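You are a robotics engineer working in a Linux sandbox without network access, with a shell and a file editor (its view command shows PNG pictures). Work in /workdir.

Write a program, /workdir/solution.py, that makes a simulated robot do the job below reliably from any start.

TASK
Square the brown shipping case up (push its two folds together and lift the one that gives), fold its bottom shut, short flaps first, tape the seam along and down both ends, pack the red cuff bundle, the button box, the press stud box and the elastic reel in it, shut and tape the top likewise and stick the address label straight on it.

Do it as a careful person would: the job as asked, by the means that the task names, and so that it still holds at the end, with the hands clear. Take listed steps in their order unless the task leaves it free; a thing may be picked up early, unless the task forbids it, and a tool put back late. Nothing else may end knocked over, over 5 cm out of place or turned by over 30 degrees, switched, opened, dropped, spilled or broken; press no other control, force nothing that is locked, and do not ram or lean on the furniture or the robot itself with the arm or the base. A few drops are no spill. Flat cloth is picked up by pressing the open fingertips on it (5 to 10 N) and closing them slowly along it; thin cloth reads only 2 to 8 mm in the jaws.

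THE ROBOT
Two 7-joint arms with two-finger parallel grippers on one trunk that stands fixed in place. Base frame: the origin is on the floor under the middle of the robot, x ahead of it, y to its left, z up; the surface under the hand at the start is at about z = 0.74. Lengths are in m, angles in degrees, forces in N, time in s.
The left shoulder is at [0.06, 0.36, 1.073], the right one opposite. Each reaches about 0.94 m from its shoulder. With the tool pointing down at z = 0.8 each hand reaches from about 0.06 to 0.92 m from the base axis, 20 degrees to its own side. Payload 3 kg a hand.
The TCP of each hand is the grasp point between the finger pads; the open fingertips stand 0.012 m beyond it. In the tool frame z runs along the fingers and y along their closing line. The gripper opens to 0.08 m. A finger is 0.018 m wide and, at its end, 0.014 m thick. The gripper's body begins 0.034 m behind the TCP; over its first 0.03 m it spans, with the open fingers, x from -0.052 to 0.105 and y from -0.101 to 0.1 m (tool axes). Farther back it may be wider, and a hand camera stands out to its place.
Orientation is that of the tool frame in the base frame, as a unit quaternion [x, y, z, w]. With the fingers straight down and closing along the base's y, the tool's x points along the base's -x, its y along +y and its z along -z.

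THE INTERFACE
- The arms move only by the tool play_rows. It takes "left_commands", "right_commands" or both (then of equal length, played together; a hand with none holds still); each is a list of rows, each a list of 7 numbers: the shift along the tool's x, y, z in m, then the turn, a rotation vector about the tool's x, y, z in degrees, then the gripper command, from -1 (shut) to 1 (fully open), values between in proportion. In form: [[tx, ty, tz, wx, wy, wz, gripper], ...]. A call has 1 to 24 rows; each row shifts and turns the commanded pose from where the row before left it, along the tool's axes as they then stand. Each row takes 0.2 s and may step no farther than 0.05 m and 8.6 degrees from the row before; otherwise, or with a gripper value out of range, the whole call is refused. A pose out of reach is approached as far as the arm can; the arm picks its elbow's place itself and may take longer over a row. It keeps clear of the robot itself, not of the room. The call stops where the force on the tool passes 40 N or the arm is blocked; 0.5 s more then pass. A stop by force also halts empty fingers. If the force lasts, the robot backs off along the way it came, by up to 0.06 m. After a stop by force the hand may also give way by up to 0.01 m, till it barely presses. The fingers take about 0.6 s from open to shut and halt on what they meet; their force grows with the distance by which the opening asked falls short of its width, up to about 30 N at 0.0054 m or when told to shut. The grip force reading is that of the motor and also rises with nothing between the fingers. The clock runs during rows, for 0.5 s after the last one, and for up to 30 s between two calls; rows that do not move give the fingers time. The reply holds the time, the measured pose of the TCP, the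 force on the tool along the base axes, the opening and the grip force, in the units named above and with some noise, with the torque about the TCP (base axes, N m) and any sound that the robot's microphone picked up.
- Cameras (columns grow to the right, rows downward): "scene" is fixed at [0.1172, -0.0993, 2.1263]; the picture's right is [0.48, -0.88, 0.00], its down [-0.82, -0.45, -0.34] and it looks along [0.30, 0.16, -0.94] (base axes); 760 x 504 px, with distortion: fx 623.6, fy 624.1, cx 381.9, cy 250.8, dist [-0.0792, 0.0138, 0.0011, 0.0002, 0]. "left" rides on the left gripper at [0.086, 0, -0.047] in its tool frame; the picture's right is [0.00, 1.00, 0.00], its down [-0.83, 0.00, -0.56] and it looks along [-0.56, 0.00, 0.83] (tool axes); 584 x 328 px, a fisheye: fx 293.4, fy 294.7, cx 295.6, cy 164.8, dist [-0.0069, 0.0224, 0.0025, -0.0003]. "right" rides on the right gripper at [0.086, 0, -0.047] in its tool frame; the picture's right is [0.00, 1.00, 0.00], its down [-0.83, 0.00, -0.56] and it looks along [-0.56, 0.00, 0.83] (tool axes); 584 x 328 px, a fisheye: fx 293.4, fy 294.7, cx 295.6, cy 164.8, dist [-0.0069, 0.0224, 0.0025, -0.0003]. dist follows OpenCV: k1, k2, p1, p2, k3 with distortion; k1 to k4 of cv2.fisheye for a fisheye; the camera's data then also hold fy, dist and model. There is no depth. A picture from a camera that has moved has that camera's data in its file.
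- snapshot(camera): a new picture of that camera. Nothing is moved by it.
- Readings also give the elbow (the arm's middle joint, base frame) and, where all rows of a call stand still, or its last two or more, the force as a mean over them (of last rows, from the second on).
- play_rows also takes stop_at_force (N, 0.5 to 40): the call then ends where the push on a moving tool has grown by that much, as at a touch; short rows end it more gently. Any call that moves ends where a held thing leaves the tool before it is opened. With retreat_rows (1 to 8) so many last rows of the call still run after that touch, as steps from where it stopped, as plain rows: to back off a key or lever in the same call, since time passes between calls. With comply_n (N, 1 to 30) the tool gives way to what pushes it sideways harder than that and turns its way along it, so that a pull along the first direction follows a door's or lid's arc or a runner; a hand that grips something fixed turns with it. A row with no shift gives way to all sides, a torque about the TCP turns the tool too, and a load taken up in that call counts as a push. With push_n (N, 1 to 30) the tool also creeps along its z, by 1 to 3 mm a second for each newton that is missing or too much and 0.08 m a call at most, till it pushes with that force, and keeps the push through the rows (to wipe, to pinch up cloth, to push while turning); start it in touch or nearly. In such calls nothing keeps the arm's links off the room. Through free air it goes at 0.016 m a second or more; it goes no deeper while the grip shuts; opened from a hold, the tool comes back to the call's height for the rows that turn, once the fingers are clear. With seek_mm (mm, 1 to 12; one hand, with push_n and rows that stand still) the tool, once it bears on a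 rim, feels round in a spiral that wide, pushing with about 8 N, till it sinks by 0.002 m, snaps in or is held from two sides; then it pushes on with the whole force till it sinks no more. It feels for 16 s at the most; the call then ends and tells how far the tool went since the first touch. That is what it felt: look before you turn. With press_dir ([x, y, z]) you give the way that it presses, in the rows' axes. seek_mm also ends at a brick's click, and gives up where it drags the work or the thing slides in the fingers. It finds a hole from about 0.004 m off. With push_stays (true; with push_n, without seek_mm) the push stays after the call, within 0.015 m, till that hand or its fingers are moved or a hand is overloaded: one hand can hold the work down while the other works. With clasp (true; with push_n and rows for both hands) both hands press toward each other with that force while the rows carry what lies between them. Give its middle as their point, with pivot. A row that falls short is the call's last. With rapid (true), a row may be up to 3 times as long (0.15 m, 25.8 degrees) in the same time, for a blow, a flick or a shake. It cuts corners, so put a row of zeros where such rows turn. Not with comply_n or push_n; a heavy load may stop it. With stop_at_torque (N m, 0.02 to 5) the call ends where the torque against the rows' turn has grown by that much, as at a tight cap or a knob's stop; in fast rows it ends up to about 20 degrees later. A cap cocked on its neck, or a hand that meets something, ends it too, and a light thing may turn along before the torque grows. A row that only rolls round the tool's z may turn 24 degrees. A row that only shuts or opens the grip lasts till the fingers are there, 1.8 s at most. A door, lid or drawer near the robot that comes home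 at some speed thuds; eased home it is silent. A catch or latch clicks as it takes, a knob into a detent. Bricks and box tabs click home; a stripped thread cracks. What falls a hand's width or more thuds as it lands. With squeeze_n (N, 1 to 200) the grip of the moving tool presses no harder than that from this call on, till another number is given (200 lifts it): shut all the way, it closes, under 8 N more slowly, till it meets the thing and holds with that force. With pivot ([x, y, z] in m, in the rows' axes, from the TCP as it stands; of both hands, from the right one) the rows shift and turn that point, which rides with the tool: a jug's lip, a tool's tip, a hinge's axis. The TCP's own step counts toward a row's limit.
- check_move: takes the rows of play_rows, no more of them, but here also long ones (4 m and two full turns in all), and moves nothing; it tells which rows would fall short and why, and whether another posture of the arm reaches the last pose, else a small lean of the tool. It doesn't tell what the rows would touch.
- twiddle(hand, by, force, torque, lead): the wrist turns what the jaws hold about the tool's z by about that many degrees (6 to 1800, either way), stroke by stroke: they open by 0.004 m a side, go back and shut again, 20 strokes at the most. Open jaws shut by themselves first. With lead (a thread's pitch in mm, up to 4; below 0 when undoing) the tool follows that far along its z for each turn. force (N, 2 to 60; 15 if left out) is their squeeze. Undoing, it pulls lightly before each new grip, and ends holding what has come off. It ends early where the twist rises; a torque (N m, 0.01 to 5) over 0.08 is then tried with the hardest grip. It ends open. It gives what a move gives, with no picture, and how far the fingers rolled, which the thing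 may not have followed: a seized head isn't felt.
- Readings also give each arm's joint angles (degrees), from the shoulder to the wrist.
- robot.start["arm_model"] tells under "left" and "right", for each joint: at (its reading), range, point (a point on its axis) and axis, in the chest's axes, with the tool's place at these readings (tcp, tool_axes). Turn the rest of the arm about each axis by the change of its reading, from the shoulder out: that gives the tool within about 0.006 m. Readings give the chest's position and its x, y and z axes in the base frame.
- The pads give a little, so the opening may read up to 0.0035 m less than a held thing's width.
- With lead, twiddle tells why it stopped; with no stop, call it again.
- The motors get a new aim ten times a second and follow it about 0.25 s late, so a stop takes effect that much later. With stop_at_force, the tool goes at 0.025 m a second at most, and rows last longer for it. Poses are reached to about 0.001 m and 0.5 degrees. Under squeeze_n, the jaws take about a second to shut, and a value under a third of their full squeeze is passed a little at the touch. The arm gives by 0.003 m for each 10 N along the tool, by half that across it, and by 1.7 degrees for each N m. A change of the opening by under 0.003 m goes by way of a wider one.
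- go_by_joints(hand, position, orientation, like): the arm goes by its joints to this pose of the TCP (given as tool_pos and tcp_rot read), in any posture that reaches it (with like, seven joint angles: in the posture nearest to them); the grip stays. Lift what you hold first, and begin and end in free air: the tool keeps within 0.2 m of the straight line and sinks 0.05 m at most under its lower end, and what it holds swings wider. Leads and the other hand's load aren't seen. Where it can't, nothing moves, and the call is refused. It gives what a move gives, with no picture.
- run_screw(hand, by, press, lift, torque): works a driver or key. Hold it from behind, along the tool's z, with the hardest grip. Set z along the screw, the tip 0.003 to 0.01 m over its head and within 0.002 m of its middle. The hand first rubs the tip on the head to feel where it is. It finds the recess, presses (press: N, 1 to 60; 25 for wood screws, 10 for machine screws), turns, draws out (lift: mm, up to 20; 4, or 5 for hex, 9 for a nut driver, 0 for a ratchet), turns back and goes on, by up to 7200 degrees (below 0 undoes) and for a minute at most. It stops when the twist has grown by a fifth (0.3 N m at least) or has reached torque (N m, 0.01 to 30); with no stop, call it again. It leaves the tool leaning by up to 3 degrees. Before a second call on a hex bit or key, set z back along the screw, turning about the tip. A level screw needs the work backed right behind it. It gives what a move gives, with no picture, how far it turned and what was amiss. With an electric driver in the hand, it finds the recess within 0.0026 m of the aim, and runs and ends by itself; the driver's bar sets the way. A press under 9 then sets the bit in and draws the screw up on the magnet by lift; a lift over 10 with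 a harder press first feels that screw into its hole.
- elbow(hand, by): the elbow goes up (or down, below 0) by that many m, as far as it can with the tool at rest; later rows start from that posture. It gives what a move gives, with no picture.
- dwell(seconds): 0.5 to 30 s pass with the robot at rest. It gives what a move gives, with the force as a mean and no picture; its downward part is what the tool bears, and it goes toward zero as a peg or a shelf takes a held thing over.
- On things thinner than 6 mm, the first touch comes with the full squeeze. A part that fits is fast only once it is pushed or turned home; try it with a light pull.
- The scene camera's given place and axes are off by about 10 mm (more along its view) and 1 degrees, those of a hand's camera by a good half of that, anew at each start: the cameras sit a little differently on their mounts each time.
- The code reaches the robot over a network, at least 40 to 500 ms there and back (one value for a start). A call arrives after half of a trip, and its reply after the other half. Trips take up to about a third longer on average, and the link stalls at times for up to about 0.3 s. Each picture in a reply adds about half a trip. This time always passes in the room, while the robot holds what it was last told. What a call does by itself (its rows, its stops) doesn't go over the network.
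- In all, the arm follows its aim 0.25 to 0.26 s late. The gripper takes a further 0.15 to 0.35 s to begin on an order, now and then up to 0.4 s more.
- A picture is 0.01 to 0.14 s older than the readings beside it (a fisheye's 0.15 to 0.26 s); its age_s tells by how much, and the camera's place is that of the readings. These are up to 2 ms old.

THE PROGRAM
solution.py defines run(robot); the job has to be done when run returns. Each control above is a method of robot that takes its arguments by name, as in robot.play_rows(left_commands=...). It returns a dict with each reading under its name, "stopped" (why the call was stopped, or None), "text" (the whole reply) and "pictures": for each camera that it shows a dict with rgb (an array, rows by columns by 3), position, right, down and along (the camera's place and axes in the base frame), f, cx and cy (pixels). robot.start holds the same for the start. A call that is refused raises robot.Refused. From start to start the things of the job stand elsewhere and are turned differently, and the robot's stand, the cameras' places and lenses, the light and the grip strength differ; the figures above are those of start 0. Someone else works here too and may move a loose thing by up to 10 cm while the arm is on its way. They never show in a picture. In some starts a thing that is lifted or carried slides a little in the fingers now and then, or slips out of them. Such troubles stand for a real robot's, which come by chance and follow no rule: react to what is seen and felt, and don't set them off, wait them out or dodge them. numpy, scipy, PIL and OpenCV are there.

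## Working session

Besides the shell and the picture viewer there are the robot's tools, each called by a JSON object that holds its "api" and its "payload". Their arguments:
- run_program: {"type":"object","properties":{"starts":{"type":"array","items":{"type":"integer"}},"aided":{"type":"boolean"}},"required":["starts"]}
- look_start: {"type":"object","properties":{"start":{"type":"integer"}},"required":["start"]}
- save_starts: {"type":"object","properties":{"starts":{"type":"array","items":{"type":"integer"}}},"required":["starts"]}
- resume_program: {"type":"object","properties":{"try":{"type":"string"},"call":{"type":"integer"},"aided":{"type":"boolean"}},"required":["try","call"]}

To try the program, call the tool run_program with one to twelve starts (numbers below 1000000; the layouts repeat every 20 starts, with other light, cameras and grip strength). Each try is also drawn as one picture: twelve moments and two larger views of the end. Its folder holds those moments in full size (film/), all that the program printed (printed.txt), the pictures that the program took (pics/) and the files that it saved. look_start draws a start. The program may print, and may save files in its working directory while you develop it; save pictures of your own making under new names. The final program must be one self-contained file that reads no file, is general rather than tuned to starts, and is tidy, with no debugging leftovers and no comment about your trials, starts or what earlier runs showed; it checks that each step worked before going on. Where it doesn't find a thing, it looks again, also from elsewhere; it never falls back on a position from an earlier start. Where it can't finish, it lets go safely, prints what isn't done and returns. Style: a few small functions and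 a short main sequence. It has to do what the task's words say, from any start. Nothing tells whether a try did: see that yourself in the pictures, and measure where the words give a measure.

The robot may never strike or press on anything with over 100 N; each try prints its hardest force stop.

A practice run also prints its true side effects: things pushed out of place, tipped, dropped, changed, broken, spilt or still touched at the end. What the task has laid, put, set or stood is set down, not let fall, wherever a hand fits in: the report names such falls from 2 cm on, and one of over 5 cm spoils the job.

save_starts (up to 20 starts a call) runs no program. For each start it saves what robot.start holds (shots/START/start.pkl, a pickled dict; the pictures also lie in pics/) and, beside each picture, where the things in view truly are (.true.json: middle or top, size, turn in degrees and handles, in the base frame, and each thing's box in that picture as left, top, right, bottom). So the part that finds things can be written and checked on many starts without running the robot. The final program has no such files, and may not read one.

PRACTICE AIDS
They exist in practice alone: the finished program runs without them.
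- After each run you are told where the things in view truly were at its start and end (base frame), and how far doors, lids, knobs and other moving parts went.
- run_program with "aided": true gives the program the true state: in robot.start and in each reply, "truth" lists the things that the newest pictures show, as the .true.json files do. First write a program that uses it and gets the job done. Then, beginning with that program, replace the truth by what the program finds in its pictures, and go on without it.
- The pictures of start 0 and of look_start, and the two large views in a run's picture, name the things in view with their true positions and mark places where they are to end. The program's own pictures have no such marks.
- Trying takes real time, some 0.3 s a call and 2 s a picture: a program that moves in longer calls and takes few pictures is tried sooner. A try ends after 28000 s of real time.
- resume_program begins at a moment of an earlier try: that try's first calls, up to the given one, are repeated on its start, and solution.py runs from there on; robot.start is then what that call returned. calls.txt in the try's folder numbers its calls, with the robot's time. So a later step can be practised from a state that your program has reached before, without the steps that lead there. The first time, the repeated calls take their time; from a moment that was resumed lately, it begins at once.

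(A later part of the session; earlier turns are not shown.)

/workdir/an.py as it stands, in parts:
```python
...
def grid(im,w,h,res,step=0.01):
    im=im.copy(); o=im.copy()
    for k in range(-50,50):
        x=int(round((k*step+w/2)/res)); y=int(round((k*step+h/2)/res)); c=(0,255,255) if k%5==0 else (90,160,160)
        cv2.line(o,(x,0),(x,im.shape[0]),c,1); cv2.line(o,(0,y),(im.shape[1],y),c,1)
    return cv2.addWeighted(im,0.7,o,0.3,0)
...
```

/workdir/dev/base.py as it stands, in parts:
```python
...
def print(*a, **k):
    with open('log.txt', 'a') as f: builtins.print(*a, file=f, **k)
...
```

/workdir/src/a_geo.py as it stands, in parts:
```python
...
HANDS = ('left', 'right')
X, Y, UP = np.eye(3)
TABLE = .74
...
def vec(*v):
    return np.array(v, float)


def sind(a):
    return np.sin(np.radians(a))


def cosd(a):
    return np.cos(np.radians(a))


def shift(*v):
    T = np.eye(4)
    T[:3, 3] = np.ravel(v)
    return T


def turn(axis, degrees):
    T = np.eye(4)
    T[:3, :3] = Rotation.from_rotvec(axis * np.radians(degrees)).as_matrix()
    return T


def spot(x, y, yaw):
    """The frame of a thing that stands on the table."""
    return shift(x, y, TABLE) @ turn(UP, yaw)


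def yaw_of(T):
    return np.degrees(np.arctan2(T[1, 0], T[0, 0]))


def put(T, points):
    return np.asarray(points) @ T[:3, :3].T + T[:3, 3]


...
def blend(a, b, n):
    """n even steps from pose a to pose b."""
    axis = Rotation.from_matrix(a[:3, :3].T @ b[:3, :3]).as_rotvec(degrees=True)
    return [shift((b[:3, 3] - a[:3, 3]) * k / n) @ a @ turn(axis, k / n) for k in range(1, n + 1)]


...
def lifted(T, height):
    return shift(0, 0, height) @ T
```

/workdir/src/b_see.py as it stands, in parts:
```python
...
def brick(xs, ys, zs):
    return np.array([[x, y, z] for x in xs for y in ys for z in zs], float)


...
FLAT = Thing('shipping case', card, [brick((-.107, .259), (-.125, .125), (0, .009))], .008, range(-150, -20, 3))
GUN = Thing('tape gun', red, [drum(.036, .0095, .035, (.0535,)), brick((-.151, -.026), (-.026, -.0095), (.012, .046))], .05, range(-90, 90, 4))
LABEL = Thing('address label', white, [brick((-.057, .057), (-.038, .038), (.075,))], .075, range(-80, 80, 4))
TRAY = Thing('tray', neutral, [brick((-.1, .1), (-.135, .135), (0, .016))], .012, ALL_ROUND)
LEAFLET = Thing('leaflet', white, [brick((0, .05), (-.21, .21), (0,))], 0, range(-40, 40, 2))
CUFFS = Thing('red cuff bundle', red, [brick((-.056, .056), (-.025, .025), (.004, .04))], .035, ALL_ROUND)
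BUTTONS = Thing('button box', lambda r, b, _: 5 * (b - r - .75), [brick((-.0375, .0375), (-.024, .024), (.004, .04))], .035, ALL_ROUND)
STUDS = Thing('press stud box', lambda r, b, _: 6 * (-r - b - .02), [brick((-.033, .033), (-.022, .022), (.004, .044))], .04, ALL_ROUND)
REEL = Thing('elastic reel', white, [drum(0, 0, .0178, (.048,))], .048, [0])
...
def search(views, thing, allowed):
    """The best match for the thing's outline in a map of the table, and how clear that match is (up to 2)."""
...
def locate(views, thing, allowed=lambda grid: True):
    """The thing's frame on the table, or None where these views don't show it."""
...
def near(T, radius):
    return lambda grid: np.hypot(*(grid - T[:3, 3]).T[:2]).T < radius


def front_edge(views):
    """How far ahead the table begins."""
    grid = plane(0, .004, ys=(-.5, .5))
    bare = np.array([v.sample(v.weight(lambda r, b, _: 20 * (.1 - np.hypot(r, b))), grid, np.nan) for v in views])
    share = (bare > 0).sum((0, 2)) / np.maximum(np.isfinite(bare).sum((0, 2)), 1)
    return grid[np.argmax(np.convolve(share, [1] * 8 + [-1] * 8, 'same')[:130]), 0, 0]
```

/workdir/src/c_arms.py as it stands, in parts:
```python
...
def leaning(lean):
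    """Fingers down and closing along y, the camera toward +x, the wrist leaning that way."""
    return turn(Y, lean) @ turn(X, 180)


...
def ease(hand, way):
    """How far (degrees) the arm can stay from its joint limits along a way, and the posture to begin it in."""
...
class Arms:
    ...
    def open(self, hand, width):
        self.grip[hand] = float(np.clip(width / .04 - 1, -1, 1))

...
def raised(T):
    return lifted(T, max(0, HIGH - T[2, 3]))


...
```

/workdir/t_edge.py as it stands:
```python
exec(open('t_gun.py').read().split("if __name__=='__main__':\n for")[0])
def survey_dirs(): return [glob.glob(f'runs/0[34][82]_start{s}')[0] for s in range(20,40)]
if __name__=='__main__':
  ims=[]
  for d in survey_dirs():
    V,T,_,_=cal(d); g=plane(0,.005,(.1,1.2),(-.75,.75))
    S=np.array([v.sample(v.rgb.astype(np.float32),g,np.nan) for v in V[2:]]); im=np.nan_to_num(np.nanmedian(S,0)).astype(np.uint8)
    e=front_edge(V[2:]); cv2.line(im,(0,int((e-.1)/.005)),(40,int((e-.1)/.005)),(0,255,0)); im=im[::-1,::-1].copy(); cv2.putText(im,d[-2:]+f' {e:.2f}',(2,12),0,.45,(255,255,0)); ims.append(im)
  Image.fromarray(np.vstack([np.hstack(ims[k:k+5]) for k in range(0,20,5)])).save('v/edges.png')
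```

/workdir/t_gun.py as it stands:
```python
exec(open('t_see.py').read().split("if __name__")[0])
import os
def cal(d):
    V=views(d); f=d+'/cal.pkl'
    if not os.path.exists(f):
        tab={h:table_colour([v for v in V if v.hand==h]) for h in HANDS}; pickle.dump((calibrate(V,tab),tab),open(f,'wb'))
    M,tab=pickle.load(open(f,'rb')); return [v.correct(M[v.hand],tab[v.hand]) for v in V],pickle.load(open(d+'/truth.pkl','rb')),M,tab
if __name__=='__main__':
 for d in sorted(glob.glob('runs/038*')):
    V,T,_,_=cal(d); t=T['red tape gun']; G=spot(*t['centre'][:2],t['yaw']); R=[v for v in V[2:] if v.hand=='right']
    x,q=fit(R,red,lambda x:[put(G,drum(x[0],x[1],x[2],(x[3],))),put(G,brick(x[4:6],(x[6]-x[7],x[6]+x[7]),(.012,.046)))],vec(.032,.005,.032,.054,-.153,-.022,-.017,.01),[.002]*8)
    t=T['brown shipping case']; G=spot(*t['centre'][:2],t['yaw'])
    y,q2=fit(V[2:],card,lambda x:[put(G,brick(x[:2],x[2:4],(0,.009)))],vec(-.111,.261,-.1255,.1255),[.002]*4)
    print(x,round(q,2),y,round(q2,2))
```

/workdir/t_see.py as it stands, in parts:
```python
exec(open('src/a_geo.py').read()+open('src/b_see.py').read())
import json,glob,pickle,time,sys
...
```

View /workdir/v/edges.png

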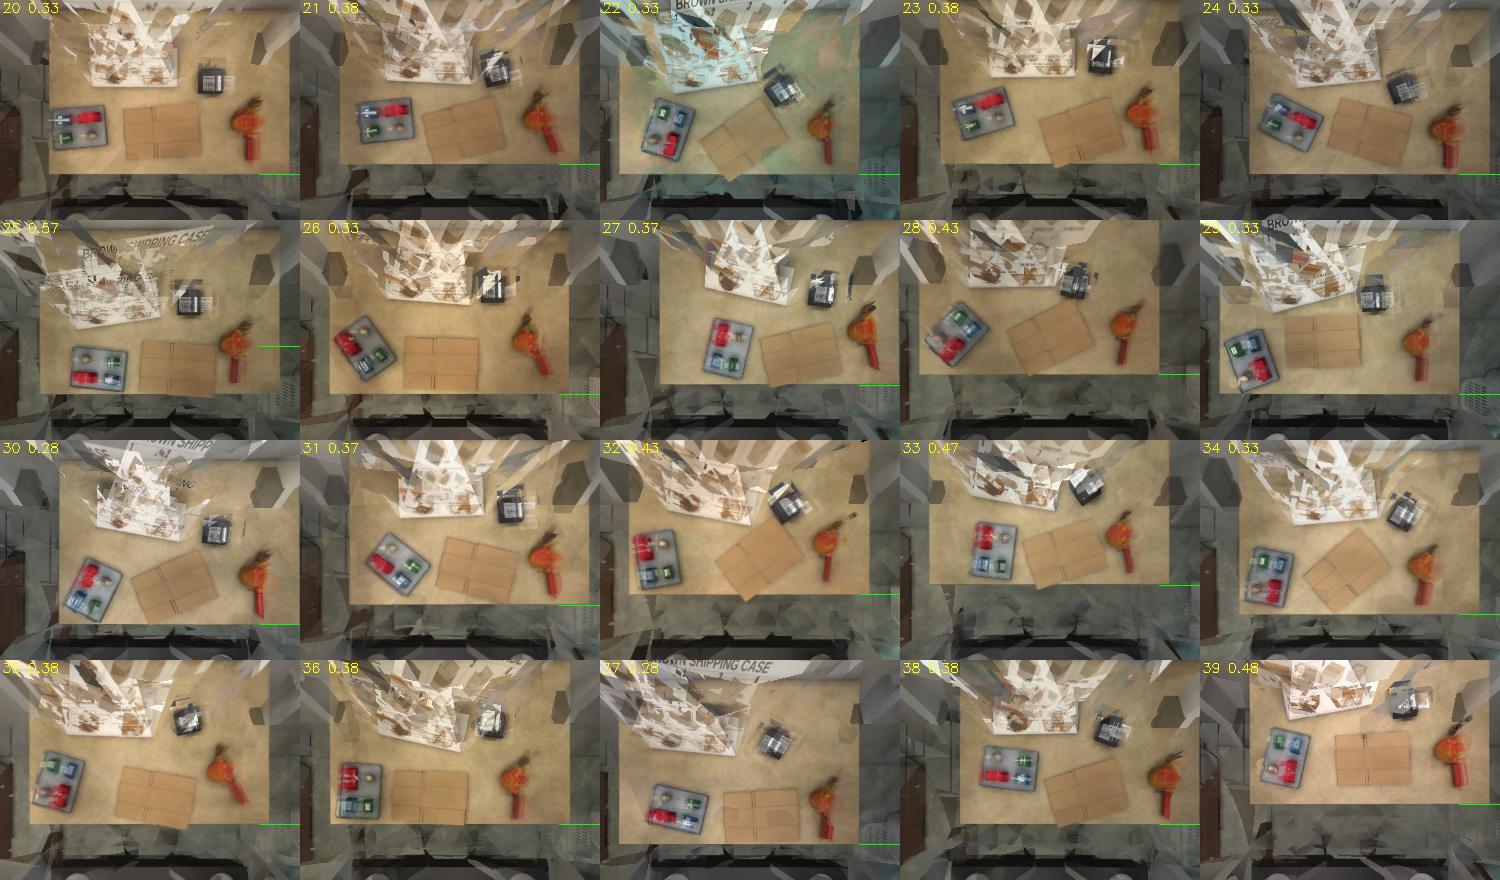

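```bash
cd /workdir && python3 - <<'E'
s=open('src/b_see.py').read()
s=s.replace("return grid[np.argmax(np.convolve(share, [1] * 8 + [-1] * 8, 'same')[:130]), 0, 0]","return grid[np.argmax(np.convolve(np.minimum(share, .2), [1] * 8 + [-1] * 8, 'same')[:130]), 0, 0]")
open('src/b_see.py','w').write(s)
E
cat > t_lay.py <<'E'
exec(open('t_edge.py').read().split("if __name__=='__main__':\n  ims")[0])
out={}
for d in survey_dirs():
    V,T,_,_=cal(d); W=V[2:]; L=[v for v in W if v.hand=='left']; R=[v for v in W if v.hand=='right']; F={}; o=''
    for th in TR:
        vs=L if th in (TRAY,CUFFS,BUTTONS,STUDS,REEL) else R if th in (GUN,LABEL) else W
        al=near(F[TRAY],.2) if th in (CUFFS,BUTTONS,STUDS,REEL) else (lambda g:True)
        if th is REEL: al=lambda g: near(F[TRAY],.25)(g)&~np.any([near(F[o],.045)(g) for o in (CUFFS,BUTTONS,STUDS) if F[o] is not None],0)
        c,x=search(vs,th,al); F[th]=locate(vs,th,al) if c>.6 else spot(*x); o+=f" {th.name.split()[-2 if 'box' in th.name else -1][:4]} {err(th,F[th],T)}({c:.1f})"
    e=front_edge(W); print(d[-2:],o,f'edge {e:.2f}',flush=True); out[int(d[-2:])-20]=({t.name:f for t,f in F.items()},e)
pickle.dump(out,open('layouts.pkl','wb'))
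E
time python3 t_lay.py
```

```text
20  case -1,-1,0(1.6) gun -0,0,0(1.3) labe -0,0,-0(1.7) tray -0,-2,0(1.5) leaf -95,2,0(0.8) bund -1,1,0(1.6) butt -2,2,1(1.1) stud -2,0,0(0.9) reel -0,-2,2(1.2) edge 0.33
21  case 1,-0,-0(1.5) gun 1,-1,-0(1.4) labe 0,-1,-0(1.6) tray 1,1,-0(1.7) leaf -94,2,1(0.8) bund 2,-1,0(1.6) butt 1,-0,0(1.1) stud 1,-1,-1(1.0) reel 1,2,2(1.0) edge 0.37
22  case -1,0,0(1.5) gun -1,-0,0(1.3) labe -1,1,-0(1.6) tray 1,2,0(1.7) leaf -93,4,-1(0.7) bund 1,-1,0(1.6) butt 1,-1,0(1.3) stud 0,-2,1(1.0) reel 1,1,-69(1.0) edge 0.33
23  case 1,1,-0(1.4) gun 1,0,-0(1.4) labe 0,0,-0(1.6) tray 0,3,-0(1.8) leaf -92,1,0(0.7) bund 2,1,0(1.6) butt 2,1,0(1.1) stud 3,-1,-0(1.1) reel -0,2,-24(1.1) edge 0.38
24  case 0,-1,-0(1.6) gun -1,-0,0(1.3) labe -1,-1,-0(1.6) tray 0,-1,-0(1.7) leaf -93,1,0(0.7) bund -1,0,0(1.6) butt -1,1,-0(1.4) stud -2,-1,0(1.1) reel 1,-1,21(1.1) edge 0.33
25  case 2,1,1(1.3) gun 2,-1,0(1.3) labe 1,-0,-0(1.7) tray -1,-2,-0(1.5) leaf -93,-4,0(0.7) bund -2,1,-0(1.6) butt -2,0,-1(0.8) stud -2,1,0(1.1) reel -0,-2,12(1.1) edge 0.32
26  case -1,1,-0(1.5) gun 2,2,0(1.4) labe 0,1,0(1.5) tray -0,1,0(1.7) leaf -92,5,1(0.7) bund 1,0,2(1.5) butt 0,1,1(1.0) stud 0,-0,-0(1.2) reel 1,0,52(1.2) edge 0.17
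27  case 1,0,0(1.4) gun 1,2,0(1.2) labe -1,1,-0(1.7) tray 2,-1,0(1.6) leaf ?(0.6) bund -1,-0,-1(1.6) butt -1,-1,-0(1.0) stud -1,-3,0(1.0) reel 0,-0,-72(1.1) edge 0.37
28  case -0,-1,1(1.5) gun 1,-1,0(1.5) labe 0,-0,-0(1.4) tray ?(1.6) leaf ?(0.6) bund 1,-0,-1(1.5) butt 1,-1,-1(1.0) stud 1,-1,1(1.0) reel 1,2,-48(1.0) edge 0.42
29  case -2,1,-0(1.7) gun -1,-1,0(1.4) labe 0,0,-0(1.6) tray 2,-1,0(1.5) leaf -94,16,-1(0.6) bund -2,-1,1(1.6) butt -2,-2,0(1.3) stud -1,-1,-1(0.8) reel 1,-2,73(1.1) edge 0.33
30  case -2,-0,-0(1.5) gun ?(1.2) labe -2,0,-0(1.7) tray -1,-2,0(1.6) leaf -95,1,0(0.6) bund -1,3,0(1.6) butt -1,2,1(1.3) stud -2,2,0(1.0) reel -1,-1,-64(1.0) edge 0.27
31  case 1,-1,0(1.5) gun ?(1.3) labe -1,0,-0(1.7) tray -1,-1,0(1.7) leaf ?(0.7) bund -1,2,-1(1.6) butt -1,1,2(0.9) stud -1,0,0(1.1) reel -1,-1,52(1.1) edge 0.37
32  case -0,-0,0(1.4) gun ?(1.5) labe -1,0,0(1.7) tray -3,-1,0(1.4) leaf -95,-0,1(0.6) bund -1,4,3(1.5) butt -2,4,-1(0.9) stud -1,2,-0(0.8) reel -2,-1,82(1.0) edge 0.42
33  case 0,0,-0(1.4) gun 1,0,0(1.4) labe -0,1,-0(1.6) tray -1,-1,-0(1.6) leaf ?(0.6) bund -1,1,0(1.7) butt -1,1,-1(1.1) stud -0,0,-2(1.0) reel -1,-1,-76(1.0) edge 0.47
34  case -1,-0,0(1.6) gun -0,-1,0(1.3) labe -0,-1,-0(1.6) tray 1,2,0(1.5) leaf -93,2,-1(0.6) bund 2,-1,-1(1.6) butt 1,-1,-0(1.0) stud 1,-2,-0(1.0) reel 2,3,-81(1.0) edge 0.32
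35  case -0,1,0(1.4) gun 1,0,0(1.4) labe -1,1,0(1.7) tray 0,1,0(1.6) leaf -93,5,0(0.6) bund 1,0,-0(1.6) butt -1,0,1(1.0) stud -1,-1,0(0.9) reel 0,1,-67(0.9) edge 0.37
36  case 1,-0,0(1.5) gun 2,-1,0(1.4) labe 1,-1,0(1.6) tray 1,-2,0(1.4) leaf -94,6,1(0.7) bund -1,0,1(1.5) butt -1,-0,-1(1.2) stud -1,-1,1(1.0) reel 2,-1,-80(1.2) edge 0.37
37  case -1,0,-0(1.3) gun -1,0,0(1.2) labe 0,0,0(1.6) tray -2,2,0(1.6) leaf -93,10,-1(0.7) bund 3,2,1(1.6) butt 3,2,0(0.7) stud 3,1,0(1.0) reel -1,3,18(1.1) edge 0.27
38  case 1,1,-0(1.5) gun ?(1.2) labe -1,0,-0(1.7) tray 1,-2,-0(1.8) leaf ?(0.6) bund -1,-1,0(1.6) butt -2,-2,-0(1.3) stud -2,-1,-0(0.7) reel 1,-1,8(1.0) edge 0.38
39  case 1,0,1(1.6) gun ?(1.2) labe 1,1,0(1.7) tray -1,0,0(1.7) leaf ?(0.5) bund -0,1,0(1.7) butt -1,0,0(1.4) stud -1,-0,-0(0.8) reel -1,0,-73(1.0) edge 0.47
real	2m4.988s
user	2m5.139s
sys	0m1.024s
```

```bash
cd /workdir && ls runs | tr '\n' ' '; for r in 014 016 020; do echo "== $r"; cat runs/${r}_*/log.txt | cut -c1-200 | head -24; done
```

```text
002_start5 003_start15 004_start15 005_start15 006_start15 007_start15 008_start15 009_start15 010_start15 011_start15 012_start15 013_start15 014_start15 015_start15 016_start15 017_start15 018_start15 019_start15 020_start15 021_start15 022_start15 023_start15 024_start15 025_start15 026_start15 027_start15 028_start15 029_start15 030_start15 031_start15 032_start15 033_start15 034_start15 035_start15 036_start15 037_start15 038_start20 038_start21 038_start22 038_start23 038_start24 038_start25 038_start26 038_start27 039_start15 040_start15 041_start15 042_start28 042_start29 042_start30 042_start31 042_start32 042_start33 042_start34 042_start35 042_start36 042_start37 042_start38 042_start39 == 014
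pre r [ 0.3687 -0.0273  0.8391] err [ 1.9 -0.9 -1.9] F [0.4 0.7 0.5] gap 0.0498 q [ 24.  15.  32. 146. -93.  48.  58.] 
in r [ 0.4137 -0.0361  0.8392] err [ 0.5 -0.7 -1.8] F [-1.1  0.4 -0.8] gap 0.0501 
  case [0.524, 0.047, 0.753] yaw -101.0 tilt 5; baw=156.5
pinched r [ 0.4139 -0.0361  0.8394] err [ 0.7 -0.7 -1.6] F [ 0.8 -0.6  0.5] T [-0.06 -0.39 -0.05] gap 0.0068 23.4 []
  case [0.531, 0.057, 0.781] yaw -101.0 tilt 19; babof=-12.5 baw=178
half r [ 0.5087 -0.0543  0.9561] err [ 0.9 -0.5 -1.9] F [-0.4 -0.7  1.1] gap 0.0032 q [  9.   4.  27. 136. -45.  29.  -6.] 
  case [0.567, 0.05, 0.848] yaw -101.0 tilt 59; babof=-4.8 baw=174.9
up r [ 0.6865 -0.0895  0.979 ] err [ 0.9 -1.2 -1.5] F [0.7 0.3 0.8] T [0.   0.   0.01] gap 0.0031 22.9 []
  case [0.662, 0.025, 0.867] yaw -101.0 tilt 90; baw=163.5
== 016
hang r [0.6251 0.0785 1.0296] err [ 1.3 -0.   0.5] F [ 0.2  1.2 -1.9] T [-0.03 -0.03 -0.01] gap 0.0034 22.0 []
  case [0.552, 0.171, 0.918] yaw -75.0 tilt 90; baw=163.7
40 r [0.6239 0.0794 1.0292] err [0.1 0.9 0.1] F [ 0.7 -0.2 -0.2] T [-0.03  0.09  0.01] gap 0.0034 22.9 []
  case [0.624, 0.188, 0.907] yaw -75.0 tilt 51; baw=159.5
75 r [0.6239 0.0793 1.0289] err [ 0.1  0.8 -0.2] F [-0.1 -0.1 -1.1] T [-0.05  0.09  0.04] gap 0.0034 22.8 []
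  case [0.684, 0.199, 0.935] yaw -75.0 tilt 17; baw=155.7
0 r [0.6238 0.0798 1.0289] err [-0.   1.3 -0.2] F [-0.4  0.  -0.5] T [-0.03 -0.02 -0.01] gap 0.0034 22.8 []
  case [0.54, 0.163, 0.916] yaw -75.0 tilt 90; baw=157.9
   !! ['right hand out of reach, approached as far as the arm can: row 9 (row 9: the arm is stretched; short by 0.003 m and 4.0 degrees)']
-40 r [0.5851 0.0698 1.0289] err [ 9.6  4.2 -0.2] F [-0.9  0.2 -1.1] T [-0.05 -0.07  0.03] gap 0.0033 22.9 []
  case [0.463, 0.148, 0.954] yaw -75.0 tilt 119; baw=163.1
0 r [0.6332 0.0818 1.036 ] err [9.4 3.3 6.9] F [-0.7  0.2 -1.1] T [-0.03 -0.02 -0.01] gap 0.0034 23.2 []
  case [0.58, 0.178, 0.916] yaw -75.0 tilt 80; baw=163.2
  case [0.587, 0.18, 0.867] yaw -75.0 tilt 79; baw=163.2
pusher l [0.5709 0.2803 0.8957] err [-2.2  8.1 -4.3] F [-8.5 13.3 -5.2]  q [  19.   16.  -25.  136.   90.   63. -146.] r [0.6472 0.0765 0.9923] err [23.4 -2.  13.2] F [  8.9 -13.1   5.4] gap 0.0062 q 
40 l [0.5139 0.2353 0.9001] err [-0.   0.3  0.1] F [2.4 1.  0.5] T [-0.01  0.06  0.  ] gap 0.0 17.5 []
  case [0.528, 0.119, 0.866] yaw -70.0 tilt 84; babof=2.2 lw=44.2 ftf=1.6
60 l [0.4896 0.1998 0.8999] err [ 0.8  1.  -0.1] F [2.8 1.6 1.3] T [-0.02  0.05  0.07] gap 0.0 17.4 []
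  case [0.515, 0.079, 0.866] yaw -67.0 tilt 85; babof=2.8 lw=56.8 ftf=2
75 l [0.4785 0.1676 0.899 ] err [-0.5  0.4 -1. ] F [1.2 2.  1.6] T [-0.05  0.02  0.02] gap 0.0 17.7 []
  case [0.512, 0.044, 0.866] yaw -67.0 tilt 86; babof=3.4 lw=70.5
85 l [0.4769 0.1464 0.8991] err [-0.2  1.3 -0.9] F [ 1.2  2.1 -0.3] T [-0.02 -0.02 -0.01] gap 0.0 18.0 []
  case [0.514, 0.024, 0.866] yaw -68.0 tilt 86; babof=3.7 lw=79.4
92 l [0.4785 0.1303 0.8993] err [ 0.3  0.6 -0.7] F [0.3 1.9 0.1] T [-0.02  0.04  0.04] gap 0.0 17.8 []
== 020
pusher l [0.6069 0.2519 0.9003] err [0.6 0.8 0.3] F [ 0.8 -0.6  1. ]  q [  17.   20.  -20.  129.   89.   63. -143.] r [0.6476 0.0549 0.9794] err [ 0.8 -0.2  0.3] F [-0.1  0.  -0.5] gap 0.0033 q [ 13. 
129 l [0.5353 0.0411 0.8996] err [ 0.2  1.5 -0.4] F [-0.6  2.2 -0.1] T [-0.02  0.    0.01] gap 0.0 17.3 []
  case [0.557, -0.097, 0.867] yaw -77.0 tilt 90; lw=128.2
75 l [0.507  0.1523 0.8999] err [ 0.2  1.1 -0.1] F [-1.1  0.4  0.5] T [ 0.   -0.02  0.  ] gap 0.0 17.8 []
  case [0.504, -0.009, 0.867] yaw -78.0 tilt 90; lw=89.2
  case [0.503, -0.001, 0.867] yaw -78.0 tilt 90; baw=94
   swing l 42 [ -3. -20.  -5. 132.  -2.  67.  -6.]
  case [0.473, -0.028, 0.867] yaw -45.0 tilt 90; baw=101
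  case [0.473, -0.028, 0.866] yaw -45.0 tilt 90; baw=101
   swing r 24 [ 33. -18.   0. 139.   3.  47. -14.]
   swing l 69 [  23.   19.   -2.   90.   12.   76. -117.]
in l [0.5934 0.0418 0.987 ] err [ 0.5 -1.1  0.8] F [-0.3 -0.6 -0.1]  r [ 0.5051 -0.0424  0.9866] err [-2.   0.5  0.4] F [0.1 0.1 0.5]  
F -2.3 6.5 | 2.5 4.2   case [0.481, -0.03, 0.866] yaw -50.0 tilt 90; babof=-103.5 fbof=-101.6 baw=92.1
  case [0.481, -0.03, 0.866] yaw -50.0 tilt 90; babof=-52.9 fbof=-51.9 baw=92.5
   swing r 69 [  21.   26.   -6.   81.   24.   87. -124.]
   swing l 20 [ 31. -27.   2. 153.  12.  31. -21.]
in l [0.4466 0.1053 0.9844] err [0.4 1.5 0.5] F [0.  0.4 0.3]  r [ 0.6535 -0.1035  0.9842] err [-0.3  0.3  0.3] F [0.6 0.9 1. ]  
30 F -4.9 0.1 | 4.9 -0.3   case [0.502, -0.054, 0.868] yaw -49.0 tilt 90; rbof=31.4 lbof=26.4 lw=94.2 fbof=-51.8 babof=-52.8
60 F 0.1 3.9 | -0.2 3.4   case [0.502, -0.054, 0.866] yaw -49.0 tilt 90; lbof=55.8 rbof=61.2 lw=94.1 fbof=-51.8 babof=-52.8
90 F 2.8 7.2 | -3.8 8.1   case [0.502, -0.054, 0.866] yaw -49.0 tilt 90; lbof=84.5 rbof=84.6 lw=93.2 fbof=-51.8 babof=-52.8
120 F 4.5 4.5 | -3.1 3.3   case [0.501, -0.054, 0.866] yaw -49.0 tilt 90; rbof=113 lbof=117.7 lw=92.3 fbof=-51.8 babof=-52.8
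55 F 0.2 0.1 | 0.6 -0.4   case [0.497, -0.05, 0.866] yaw -48.0 tilt 90; rbof=58.9 lbof=61.6 lw=89.8 fbof=-51.7 babof=-52.7
120 F 4.6 3.0 | -4.3 3.0   case [0.497, -0.05, 0.866] yaw -48.0 tilt 90; rbof=116.9 lbof=118.3 lw=89 fbof=-51.7 babof=-52.7
55 F 0.7 -0.1 | 0.7 -0.3   case [0.496, -0.049, 0.866] yaw -48.0 tilt 90; rbof=63.4 lbof=65.3 lw=88.5 fbof=-51.7 babof=-52.7
```

```bash
cd /workdir && python3 - <<'E'
s=open('src/b_see.py').read()
s=s.replace("lambda r, b, _: 20 * (.1 - np.hypot(r, b))), grid","lambda r, b, light: np.minimum(.1 - np.hypot(r, b), light + .5)), grid").replace("np.minimum(share, .2)","np.minimum(share, .3)")
open('src/b_see.py','w').write(s)
E
cat > src/d_ways.py <<'E'


# ---------------------------------------------------------------- the case, and the hands' ways round it
# The case's frame lies on the table under its middle, with x along the seam. A side's frame is turned so
# that x points out of that wall. A flap's angle is 0 when it stands up and 90 when it is shut.

SHORT, LONG = 0, 90
HALF = {SHORT: .1135, LONG: .0785}
FLAP, SKIN = .0755, .00175
INVERTED, UPRIGHT = .1783, .1046


def flap(top, pair, angle):
    return shift(HALF[pair] - SKIN, 0, top - SKIN * (1 if pair == LONG else 3)) @ turn(Y, -angle)


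def case_solids(frame, top, skew, short, long):
    sheared = frame @ vec([1, cosd(skew), 0, 0], [0, sind(skew), 0, 0], [0, 0, 1, 0], [0, 0, 0, 1])
    walls = brick((-HALF[SHORT], HALF[SHORT]), (-HALF[LONG], HALF[LONG]), (0, top - .003))
    flaps = [put(turn(UP, pair + side) @ flap(top, pair, angle), brick((-SKIN, SKIN), (-width, width), (0, FLAP)))
             for pair, angle, width in ((SHORT, short, .072), (LONG, long, .108)) for side in (0, 180)]
    return [put(sheared, solid) for solid in [walls, *flaps]]


def sides(frame, pair):
    """The two opposite sides, by the hand that takes each."""
    one, other = frame @ turn(UP, pair), frame @ turn(UP, pair + 180)
    return dict(zip(HANDS, (one, other) if one[:3, 0] @ vec(-.13, 1, 0) > 0 else (other, one)))


def paired(frame, pair, poses):
    return {hand: [side @ T for T in poses] for hand, side in sides(frame, pair).items()}


def touching(face, lean):
    """The hand whose fingertips rest on the origin of a face with the normal x."""
    T, normal = leaning(lean), face[:3, 0]
    return shift(face[:3, 3] - .012 * T[:3, 2] + .009 * abs(normal @ T[:3, 0]) * normal) @ T


def on_top(x, height, lean):
    return touching(shift(x, 0, height) @ turn(Y, -90), lean)


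def spreading(top, pair, angle, off=0):
    face = flap(top, pair, angle) @ shift(-SKIN - off, 0, .058) @ turn(UP, 180)
    return touching(face, np.interp(angle, [-140, -90], [25, 12]))


def folding(top, pair, angle):
    """Upright fingers bring a flap up by its edge, then lean and press it down nearer to its crease."""
    if angle <= 0:
        edge = put(flap(top, pair, angle), (SKIN, 0, FLAP))
        return shift(edge) @ leaning(np.interp(angle, [-80, -35], [22, 0])) @ shift(.009, 0, np.interp(angle, [-80, 0], [0, .004]))
    last, radius, lean = (140, .032, 25) if pair == SHORT else (90, .043, 33)
    face = flap(top, pair, angle) @ shift(SKIN, 0, np.interp(angle, [0, last], [.0595, radius]))
    return touching(face, np.interp(angle, [0, 60], [0, lean]))


def viewing(top):
    return shift(.2, 0, top + .3) @ leaning(3) @ shift(-.086, 0, .047)


def at_folds(flat, angle, squeeze, up=0):
    """The hands at the two folds of the flat case, the right one raised so that the walls open by the angle."""
    right = shift(.1215 + .15 * cosd(angle) - squeeze, 0, .0118 + .15 * sind(angle) + up)
    return {'left': [flat @ shift(squeeze - .1215, 0, .0145 + up) @ turn(UP, 180) @ leaning(0)], 'right': [flat @ right @ leaning(0)]}


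def lying(flat, skew):
    """The frame of the partly opened case while it lies on its wall."""
    return flat @ shift(.075 * cosd(skew), .126, .0035 + .075 * sind(skew)) @ turn(X, 90)


def pinching(top, skew, along, bend=0):
    """The hand that holds the standing long flap on the case's +y side."""
    crease = shift(.075 * cosd(skew) + along, .075 * sind(skew) + SKIN, top - SKIN)
    return crease @ turn(X, -bend) @ shift(0, 0, .055) @ leaning(0)


def rolling(flat, skew, goal):
    """The pinching hand's way while the lying case is stood on end, bottom up, at the goal."""
    start, way = lying(flat, skew), []
    for share, frame in zip(np.linspace(0, 1, 10), [start, *blend(start, goal, 9)]):
        lowest = np.vstack(case_solids(frame, INVERTED, skew, 0, 0))[:, 2].min()
        way.append(lifted(frame, (share > 0) * (TABLE + .006 - lowest)) @ pinching(INVERTED, skew, -.04, 45 - 45 * share))
    return way


def squaring(held, angle, off=0):
    """The left fingertip on the end wall, with the back wall held; held is the frame of the squared case."""
    corner = held @ shift(-.11, .075, .16)
    tip = put(corner @ turn(UP, angle), (-.125, .0215 + off, 0))
    return shift(tip - held[:3, 3]) @ held @ turn(UP, 185 + .8 * max(0, angle - 90)) @ leaning(60)


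def skewed(held, skew):
    return held @ shift(-.075 * cosd(skew), .075 - .075 * sind(skew), 0)


def clasping(height, off, lean=20):
    return touching(shift(HALF[LONG] + off, 0, height), lean)


def flipping(frame, angles, height, off):
    """Both hands on the long walls while the case rolls end over end between them."""
    return {hand: [side @ shift(0, 0, height) @ turn(X, angle * way) @ clasping(0, off, 60 + 55 * angle / 180) for angle in angles]
            for (hand, side), way in zip(sides(frame, LONG).items(), (1, -1))}


# The gun's frame lies in its roller; the tape runs along the case's +x.
ROLLER = .012
GUN_ROLLER = shift(.1415, -.0505, .029)
GUN_GRIP = shift(-.19, .0327, -.0137) @ turn(UP, 180) @ leaning(7)
TAIL = .058


def gun_at(x, z, lean):
    return shift(x, 0, z) @ turn(Y, lean + 90) @ turn(X, -90)


def taping(top, first=-60, last=72):
    """The gun's poses at the ends of the three stretches: up one end, along the seam, down the other end."""
    end = HALF[SHORT] + ROLLER
    return [gun_at(-end, top - TAIL, first), gun_at(-end, top, first), gun_at(-HALF[SHORT], top + ROLLER, -15),
            gun_at(HALF[SHORT], top + ROLLER, 25), gun_at(end, top, last), gun_at(end, top - TAIL, last)]


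def holding(top):
    """The left hand's two holds for taping: across the seam ahead of the gun, then on the rim beside it."""
    return on_top(.065, top, 20), turn(UP, -90) @ on_top(.06, top, 40)
E
cat > src/e_plan.py <<'E'


# ---------------------------------------------------------------- choosing where to work

HAND_BALLS = vec([0, -.04, 0, .016], [0, .04, 0, .016], [-.035, 0, -.06, .024], [.093, 0, -.063, .027], [0, 0, -.13, .05],
                 [0, 0, -.21, .075], *[[0, y, -.062, .031] for y in (-.072, -.036, 0, .036, .072)])
BULK = {TRAY: brick((-.1, .1), (-.135, .135), (-.1, .046)),
        LABEL: brick((-.057, .087), (-.06, .06), (-.1, .077)),
        GUN: brick((-.153, .155), (-.06, .065), (-.1, .054)),
        LEAFLET: np.vstack([brick((0, .25), (-.21, .21), (0,)), brick((.15, .16), (-.21, .21), (.265,))])}
ENOUGH = 16


def balls(ways):
    poses = np.array([T for way in ways.values() for T in way])
    centres = np.einsum('nij,kj->nki', poses[:, :3, :3], HAND_BALLS[:, :3]) + poses[:, None, :3, 3]
    return centres.reshape(-1, 3), np.tile(HAND_BALLS[:, 3], len(poses))


def room(obstacles, centres, radii=0):
    return min((((centres @ planes[:, :3].T + planes[:, 3]).max(1) - radii).min() for planes in obstacles), default=1)


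def best(options, obstacles):
    """Of options (choice, cost, list of ways, points of the load), the one that leaves the arms most freedom."""
    bounds = []
    for _, cost, moves, load in options:
        free = min(room(obstacles, load), *[room(obstacles, *balls(ways)) for ways in moves])
        bounds.append(min(ENOUGH, 600 * free) - cost)
    winner, score = None, -50
    for k in np.argsort(bounds)[::-1][:250]:
        choice, cost, moves, _ = options[k]
        worth = bounds[k]
        for hand, way in [pair for ways in moves for pair in ways.items()]:
            if worth > score:
                worth = min(worth, ease(hand, way)[0] - cost)
        if worth > score:
            winner, score = choice, worth
    return winner, score
E
cat > t_plan.py <<'E'
exec(''.join(open(f'src/{f}.py').read() for f in ('a_geo','b_see','c_arms','d_ways','e_plan')))
import pickle,time,sys
from scipy.spatial import ConvexHull
np.set_printoptions(precision=3,suppress=True,linewidth=160)
LAY=pickle.load(open('layouts.pkl','rb'))
def scene(k):
    F,e=LAY[k]; e=.33 if k==6 else e
    P={t:F[t.name] for t in (TRAY,LABEL,GUN,LEAFLET,FLAT,CUFFS,BUTTONS,STUDS,REEL)}
    obs=[ConvexHull(put(P[t],BULK[t])).equations for t in BULK]+[ConvexHull(brick((-.2,.14),(-.3,.3),(0,1.3))).equations]
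    return P,e,obs
def cands(P,e,yaws):
    mid=(P[TRAY][1,3]+P[GUN][1,3])/2
    return [spot(e+dx,mid+dy,a) for dx in np.arange(.1,.35,.04) for dy in np.arange(-.16,.17,.04) for a in yaws]
def tape_moves(C,top,first,last):
    W=[C@g@GUN_GRIP for g in taping(top,first,last)]
    return [{'right':[raised(W[0])]+W},{'left':[C@T for T in holding(top)]}]
def scan(k,name,moves,yaws,short=90,long=90,top=UPRIGHT,skip=()):
    P,e,obs=scene(k); obs=[o for i,o in enumerate(obs) if i not in skip]; t=time.time()
    base=np.vstack(case_solids(np.eye(4),top,90,short,long))
    O=[(C,0,moves(C),put(C,base)) for C in cands(P,e,yaws) if put(C,base[:8])[:,0].min()>e+.005]
    C,s=best(O,obs)
    return f"{name} ({C[0,3]:.2f},{C[1,3]:.2f},{yaw_of(C):.0f}) {s:.0f} [{time.time()-t:.0f}s]" if C is not None else name+' none'
if __name__=='__main__':
  for k in eval(sys.argv[1]):
    print(k,f'{LAY[k][1]:.2f}',*[scan(k,f'{first}',lambda C:tape_moves(C,UPRIGHT,first,72),range(-180,180,15),skip=(2,)) for first in (-60,15)],flush=True)
E
(python3 t_plan.py 'range(0,20,4)' > /tmp/a.txt & python3 t_plan.py 'range(3,20,4)' > /tmp/b.txt; wait); cat /tmp/a.txt /tmp/b.txt
```

```text
0 0.33 -60 (0.47,0.06,90) -1 [5s] 15 (0.59,0.06,-180) 16 [1s]
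4 0.33 -60 (0.47,0.04,90) -5 [6s] 15 (0.47,-0.08,-120) 16 [1s]
8 0.42 -60 (0.52,0.05,90) -7 [6s] 15 (0.60,0.05,-180) 16 [3s]
12 0.42 -60 (0.52,0.04,90) -8 [5s] 15 (0.60,0.08,-180) 16 [1s]
16 0.37 -60 (0.47,0.07,90) -4 [3s] 15 (0.59,0.11,-180) 14 [2s]
3 0.38 -60 (0.48,0.06,90) -1 [5s] 15 (0.56,-0.18,-150) 16 [2s]
7 0.37 -60 (0.55,-0.15,120) -20 [8s] 15 (0.55,-0.31,-165) 16 [2s]
11 0.37 -60 (0.51,-0.02,75) -4 [9s] 15 (0.55,-0.18,-150) 16 [1s]
15 0.37 -60 (0.47,0.04,90) -5 [6s] 15 (0.59,0.08,-180) 16 [4s]
19 0.47 -60 (0.61,-0.04,120) -19 [6s] 15 (0.61,0.08,-180) 16 [2s]
```

```bash
cd /workdir && cat > t_p2.py <<'E'
exec(open('t_plan.py').read().split("if __name__")[0])
# kinematics only: best margin over positions for each yaw
for pitch in eval(sys.argv[1]):
  GUN_GRIP = shift(-.19, .0327, -.0137) @ turn(UP, 180) @ leaning(pitch)
  for first,last in ((-60,72),(-45,72),(-45,55),(15,72),(30,72)):
    o=''
    for yaw in (-180,-150,-120,-90,60,90,120,150):
        r=max((ease('right',tape_moves(spot(x,y,yaw),UPRIGHT,first,last)[0]['right'])[0],x,y) for x in (.48,.56,.64) for y in (-.12,0,.1))
        o+=f' | {yaw}: {r[0]:.0f}@{r[1]},{r[2]}'
    print(pitch,first,last,o,flush=True)
E
(python3 t_p2.py '[7]' > /tmp/a.txt & python3 t_p2.py '[30]' > /tmp/b.txt; wait); cat /tmp/a.txt /tmp/b.txt
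```

```text
7 -60 72  | -180: -99@0.64,0.1 | -150: -99@0.64,0.1 | -120: -99@0.64,0.1 | -90: -99@0.64,0.1 | 60: -18@0.48,-0.12 | 90: -14@0.48,0 | 120: -18@0.64,-0.12 | 150: -22@0.48,-0.12
7 -45 72  | -180: 2@0.48,0 | -150: -99@0.64,0.1 | -120: -99@0.64,0.1 | -90: -99@0.64,0.1 | 60: -18@0.48,-0.12 | 90: -7@0.48,0 | 120: -18@0.64,-0.12 | 150: -6@0.64,-0.12
7 -45 55  | -180: 1@0.48,0 | -150: -99@0.64,0.1 | -120: -99@0.64,0.1 | -90: -99@0.64,0.1 | 60: -4@0.56,-0.12 | 90: 7@0.48,0.1 | 120: -18@0.64,-0.12 | 150: -9@0.64,-0.12
7 15 72  | -180: 15@0.64,0 | -150: 16@0.56,-0.12 | -120: 29@0.48,-0.12 | -90: 29@0.48,-0.12 | 60: -12@0.48,-0.12 | 90: 11@0.48,0 | 120: -18@0.64,0.1 | 150: -6@0.64,-0.12
7 30 72  | -180: 15@0.64,0 | -150: 16@0.56,-0.12 | -120: 28@0.48,-0.12 | -90: 29@0.48,-0.12 | 60: -12@0.48,-0.12 | 90: 11@0.48,0 | 120: -18@0.64,0.1 | 150: -6@0.64,-0.12
30 -60 72  | -180: -99@0.64,0.1 | -150: -99@0.64,0.1 | -120: -99@0.64,0.1 | -90: -99@0.64,0.1 | 60: -99@0.64,0.1 | 90: -11@0.48,-0.12 | 120: -0@0.56,0.1 | 150: -8@0.48,0.1
30 -45 72  | -180: -99@0.64,0.1 | -150: -99@0.64,0.1 | -120: -99@0.64,0.1 | -90: -99@0.64,0.1 | 60: -99@0.64,0.1 | 90: -6@0.56,-0.12 | 120: 12@0.48,0 | 150: -4@0.48,0.1
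30 -45 55  | -180: -99@0.64,0.1 | -150: -99@0.64,0.1 | -120: -99@0.64,0.1 | -90: -99@0.64,0.1 | 60: -99@0.64,0.1 | 90: -6@0.56,-0.12 | 120: 12@0.48,0 | 150: -2@0.48,0.1
30 15 72  | -180: -14@0.56,-0.12 | -150: -9@0.48,-0.12 | -120: 20@0.48,-0.12 | -90: 29@0.48,-0.12 | 60: -99@0.64,0.1 | 90: 19@0.64,-0.12 | 120: 25@0.64,0.1 | 150: 16@0.48,0.1
30 30 72  | -180: -14@0.56,-0.12 | -150: -9@0.48,-0.12 | -120: 20@0.48,-0.12 | -90: 29@0.48,-0.12 | 60: -99@0.64,0.1 | 90: 18@0.64,-0.12 | 120: 25@0.64,0.1 | 150: 6@0.56,0
```

```bash
cd /workdir && cat runs/041_start15/log.txt | cut -c1-220; for r in 027 028 029 030; do echo "== $r"; cat runs/${r}_*/log.txt | cut -c1-170 | head -22; done
```

```text
 r [0.7494 0.0332 0.9965] err [-2.7 -2.8  2.8] F [ 0.1 -0.4 -3.3] T [ 0.04  0.05 -0.02] gap 0.022 22.8 []
 l [0.5028 0.0163 0.859 ] err [ 0.  -0.1  0. ] F [-0.1  1.7 15.1] T [ 0.03  0.07 -0.03] gap 0.0785 0.0 []
press [-0.1225 -0.05   -5.    ] None F 1.7 -0.3 T -0.33 roller -0.1227 -0.0477 0.022 t 1019.6 []
press [-0.1205 -0.05   -5.    ] None F 2.6 -1.0 T -0.57 roller -0.1222 -0.0481 0.0219 t 1020.9 []
press [-0.1185 -0.05   -5.    ] None F 3.0 -1.6 T -0.62 roller -0.1213 -0.0486 0.0219 t 1022.2 []
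press [-0.1165 -0.05   -5.    ] None F 3.0 -1.5 T -0.63 roller -0.1192 -0.0483 0.0223 t 1023.5 []
press [-0.1135 -0.05   -5.    ] None F 2.6 -0.2 T -0.62 roller -0.1165 -0.0481 0.0225 t 1024.8 rip ['heard: rip']
ease [-0.1165 -0.05   -5.    ] None F 1.9 -0.7 T -0.32 roller -0.1161 -0.0483 0.0225 t 1026.0 []
up [-0.1165 -0.006  -5.    ] 2.5 F 2.0 -1.2 T -0.33 roller -0.1163 -0.0035 0.0225 t 1029.3 []
corner [-0.122   0.0085 -5.    ] 2.5 F 0.8 1.4 T -0.07 roller -0.109 0.0108 0.0222 t 1032.4 []
corner [-0.108  0.012 -5.   ] 2.5 F -0.4 -1.1 T 0.1 roller -0.0925 0.0128 0.0223 t 1035.3 []
top [-0.04   0.012  5.   ] 5 F 0.7 3.3 T 0.12 roller -0.0246 0.012 0.0223 t 1042.2 snap rip rip rip rip []
  gun in tool [-0.064  0.017 -0.01 ] case [0.571, -0.057, 0.792] 180.0 90
   press left  0.0/0.3:19.3
top [ 0.04   0.012 15.   ] 5 F -0.9 5.8 T 0.12 roller 0.0567 0.0115 0.0223 t 1059.8 rip rip rip rip []
top [ 0.108  0.012 25.   ] 3 F -0.2 -1.0 T 0.19 roller 0.1244 0.0066 0.0223 t 1066.8 rip rip rip []
corner [ 0.122   0.0085 27.    ] 2.5 F -0.2 -1.6 T 0.22 roller 0.1342 -0.0067 0.0223 t 1070.4 []
corner [ 0.1255  0.     36.    ] 2.5 F -2.0 -1.1 T 0.64 roller 0.125 -0.0211 0.0221 t 1075.7 []
turn [ 0.1255 -0.012  52.    ] 2 F -2.3 -0.8 T 0.77 roller 0.1109 -0.0328 0.0234 t 1084.1 snap rip snap rip snap []
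down [ 0.1255 -0.04   52.    ] 2 F -1.3 -0.8 T 0.61 roller 0.1109 -0.0604 0.0234 t 1086.7 []
down [ 0.1255 -0.066  52.    ] 2 F -2.7 2.3 T 0.21 roller 0.1158 -0.0833 0.0234 t 1089.2 []
cut [ 0.1255 -0.066  47.    ] None F -14.3 5.2 T 0.67 roller 0.1228 -0.0854 0.0233 t 1091.3 []
cut [ 0.1255 -0.066  44.    ] None F -17.6 10.6 T 0.71 roller 0.1241 -0.0845 0.0233 t 1093.0 []
cut [ 0.1255 -0.066  41.    ] None F -21.5 15.0 T 0.65 roller 0.1261 -0.0837 0.024 t 1094.6 []
cut [ 0.1255 -0.066  38.    ] None F -24.5 19.4 T 0.64 roller 0.1259 -0.0812 0.0244 t 1096.3 []
away [ 0.1555 -0.06   42.    ] None F 0.1 -1.5 T 0.27 roller 0.1454 -0.0788 0.0241 t 1099.6 []
[]
  gun in tool [-0.064  0.01  -0.01 ] case [0.579, -0.055, 0.792] -179.0 90
  gun in tool [-0.063  0.017 -0.009] case [0.579, -0.055, 0.792] -179.0 90
   swing l 47 [  25.   22.    3.   84.   -1.   74. -135.]
== 027
now l [0.5016 0.0177 0.9368] err [0. 0. 0.] F [-1.  0.  9.] T [0.05 0.04 0.03] gap 0.0696 0.0 []
hold l [0.5017 0.0179 0.9328] err [-0.2 -1.9  7.1] F [-2.  -0.1 23.1] T [ 0.28  0.17 -0.02] gap 0.0691 0.2 []
press ["right joints allow a turn about the tool's z of: [60.0, -270.0]", 'heard: rip']
    r [0.7441 0.023  1.0456] err [ 0.5 -0.8  0.1] F [ 3.7  0.6 -3.5] T [ 0.05 -0.61 -0.09] gap 0.0221 23.4 []
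  gun in tool [-0.037  0.018 -0.004] case [0.571, -0.058, 0.866] 0.0 90 90.3 90.3
up ["right joints allow a turn about the tool's z of: [50.0, -270.0]"]
    r [0.7443 0.0226 1.07  ] err [ 0.7 -1.2 -0.5] F [ 2.8  0.3 -3.8] T [ 0.01 -0.49 -0.03] gap 0.022 23.3 []
  gun in tool [-0.038  0.018 -0.003] case [0.571, -0.058, 0.866] 0.0 90 90.3 90.3
up ["right joints allow a turn about the tool's z of: [50.0, -270.0]"]
    r [0.7431 0.0231 1.0952] err [-0.5 -0.7 -0.3] F [ 3.4  0.1 -2.8] T [ 0.03 -0.33  0.  ] gap 0.022 23.2 []
  gun in tool [-0.038  0.018 -0.003] case [0.571, -0.058, 0.866] 0.0 90 90.3 90.3
corner ["right joints allow a turn about the tool's z of: [50.0, -270.0]"]
    r [0.7371 0.0241 1.1043] err [ 1.   0.3 -0.2] F [ 0.4 -0.5 -3.7] T [-0.01  0.04  0.03] gap 0.0217 22.8 []
  gun in tool [-0.038  0.018 -0.003] case [0.571, -0.058, 0.866] 0.0 90 90.3 90.3
top ["right joints allow a turn about the tool's z of: [60.0, -260.0]", 'heard: rip, rip']
    r [0.6978 0.024  1.1094] err [0.8 0.2 1.1] F [ 0.1  0.2 -0.5] T [0.03 0.13 0.02] gap 0.0217 23.3 []
  gun in tool [-0.038  0.018 -0.004] case [0.572, -0.058, 0.866] 0.0 90 90.3 90.3
top ["right joints allow a turn about the tool's z of: [70.0, -250.0]", 'heard: rip']
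    r [0.651  0.0245 1.1119] err [-0.1  0.7  1.2] F [-0.1  0.  -0.3] T [0.   0.15 0.  ] gap 0.0217 22.9 []
  gun in tool [-0.038  0.017 -0.003] case [0.572, -0.058, 0.866] 0.0 90 90.3 90.3
top ["right joints allow a turn about the tool's z of: [80.0, -240.0]", 'heard: rip']
    r [0.6148 0.0248 1.1128] err [-0.2  1.   2. ] F [0.7 0.2 3.1] T [ 0.05  0.03 -0.01] gap 0.0217 22.8 []
== 028
press [] [ -7.  20.  31. 112.  97.  67.  38.]
    r [0.6147 0.024  1.1129] err [-0.3  0.2  4.1] F [-0.8  0.6 10.9] T [-0.05  0.34  0.  ] gap 0.0221 23.1 []
  gun in tool [-0.038  0.017 -0.003] case [0.572, -0.058, 0.866] 0.0 90 90.3 90.3
  gun in tool [-0.039  0.018 -0.003] case [0.572, -0.057, 0.866] 0.0 90 90.3 90.3
   !! ['stopped in row 6 (left hand): the force on the tool passed its limit at 43 N (the readings are from after the stop); the commanded pose is now the measured one']
hold l [0.573  0.0879 0.9339] err [0.  0.2 0. ] F [-0.7  0.   5.3] T [-0.02  0.03  0.03] gap 0.0799 0.0 []
top ['heard: rip, rip, rip'] [ -8.   9.  32. 125. 103.  70.  34.]
    r [0.5453 0.0236 1.1128] err [ 0.3 -0.2  2. ] F [ 1.3 -0.3  5.6] T [-0.09 -0.06  0.01] gap 0.022 23.0 []
  gun in tool [-0.038  0.017 -0.004] case [0.572, -0.058, 0.866] 0.0 90 90.3 90.3
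top ['heard: rip, rip, rip'] [ -7.  -5.  34. 140. 111.  74.  21.]
    r [0.4633 0.0231 1.1098] err [ 0.4 -0.7  1.1] F [ 0.7 -0.2  3.5] T [-0.07 -0.22 -0.01] gap 0.0221 23.2 []
  gun in tool [-0.037  0.018 -0.003] case [0.572, -0.058, 0.866] 0.0 90 90.3 90.3
top ['heard: rip'] [ -3. -16.  35. 153. 119.  77.   5.]
    r [0.3829 0.023  1.0942] err [-0.3 -0.8 -1. ] F [-1.7  0.1 -1.2] T [-0.01  0.41 -0.04] gap 0.0219 22.9 []
  gun in tool [-0.038  0.018 -0.003] case [0.572, -0.058, 0.866] 0.0 90 90.3 90.3
corner [] [ -1. -20.  40. 161. 127.  79. -17.]
    r [0.3288 0.0231 1.057 ] err [-0.7 -0.7 -1.1] F [-0.5  0.4 -3.7] T [0.02 0.29 0.  ] gap 0.0219 23.0 []
  gun in tool [-0.038  0.017 -0.004] case [0.572, -0.058, 0.866] 0.0 90 90.3 90.3
down ['heard: rip'] [ -3. -14.  40. 161. 126.  79. -22.]
    r [0.3288 0.0227 1.0321] err [-0.7 -1.1 -1. ] F [-0.5  0.1 -4.2] T [ 0.    0.49 -0.03] gap 0.0219 23.0 []
  gun in tool [-0.038  0.017 -0.004] case [0.573, -0.057, 0.866] 0.0 90 90.2 90.3
down [] [ -4.  -8.  41. 160. 125.  79. -28.]
== 029
[]
  gun in tool [-0.038  0.016 -0.004] case [0.575, -0.057, 0.866] 1.0 90 90.1 90.2
  gun in tool [-0.038  0.016 -0.003] case [0.575, -0.057, 0.866] 1.0 90 90.1 90.2
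  gun in tool [-0.038  0.017 -0.003] case [0.575, -0.057, 0.866] 1.0 90 90.1 90.2
   swing l 29 [ 50. -20.  -1. 132. -16.  58.  56.]
   swing l -99 None
it found no way there; nothing moved
dict_keys(['brown shipping case', 'red cuff bundle', 'brown shipping case inside', 'button box', 'press stud box', 'elastic reel', 'address label', 'red tape gun', 'brown
== 030
   swing l 42 [ -3. -20.  -5. 132.  -2.  67.  -6.]
 l [0.5    0.4197 1.1202] err [ 0.  -0.3  0.2] F [ 0.8 -0.5 -0.3] gap 0.0798 r [ 0.5796 -0.3964  0.7657] err [0. 0. 0.] F [ 1.3 -0.1 -3. ] gap 0.0219 stopped in row 8 (ri
  gun in tool [-0.035  0.018  0.296] case [0.575, -0.057, 0.866] 1.0 90 90.2 90.1
   swing r 57 [  25.   22.    3.   84.   -1.   74. -135.]
   !! ['right hand out of reach, approached as far as the arm can: row 4 (row 4: the arm is stretched; short by 0.027 m and 0.0 degrees)']
```

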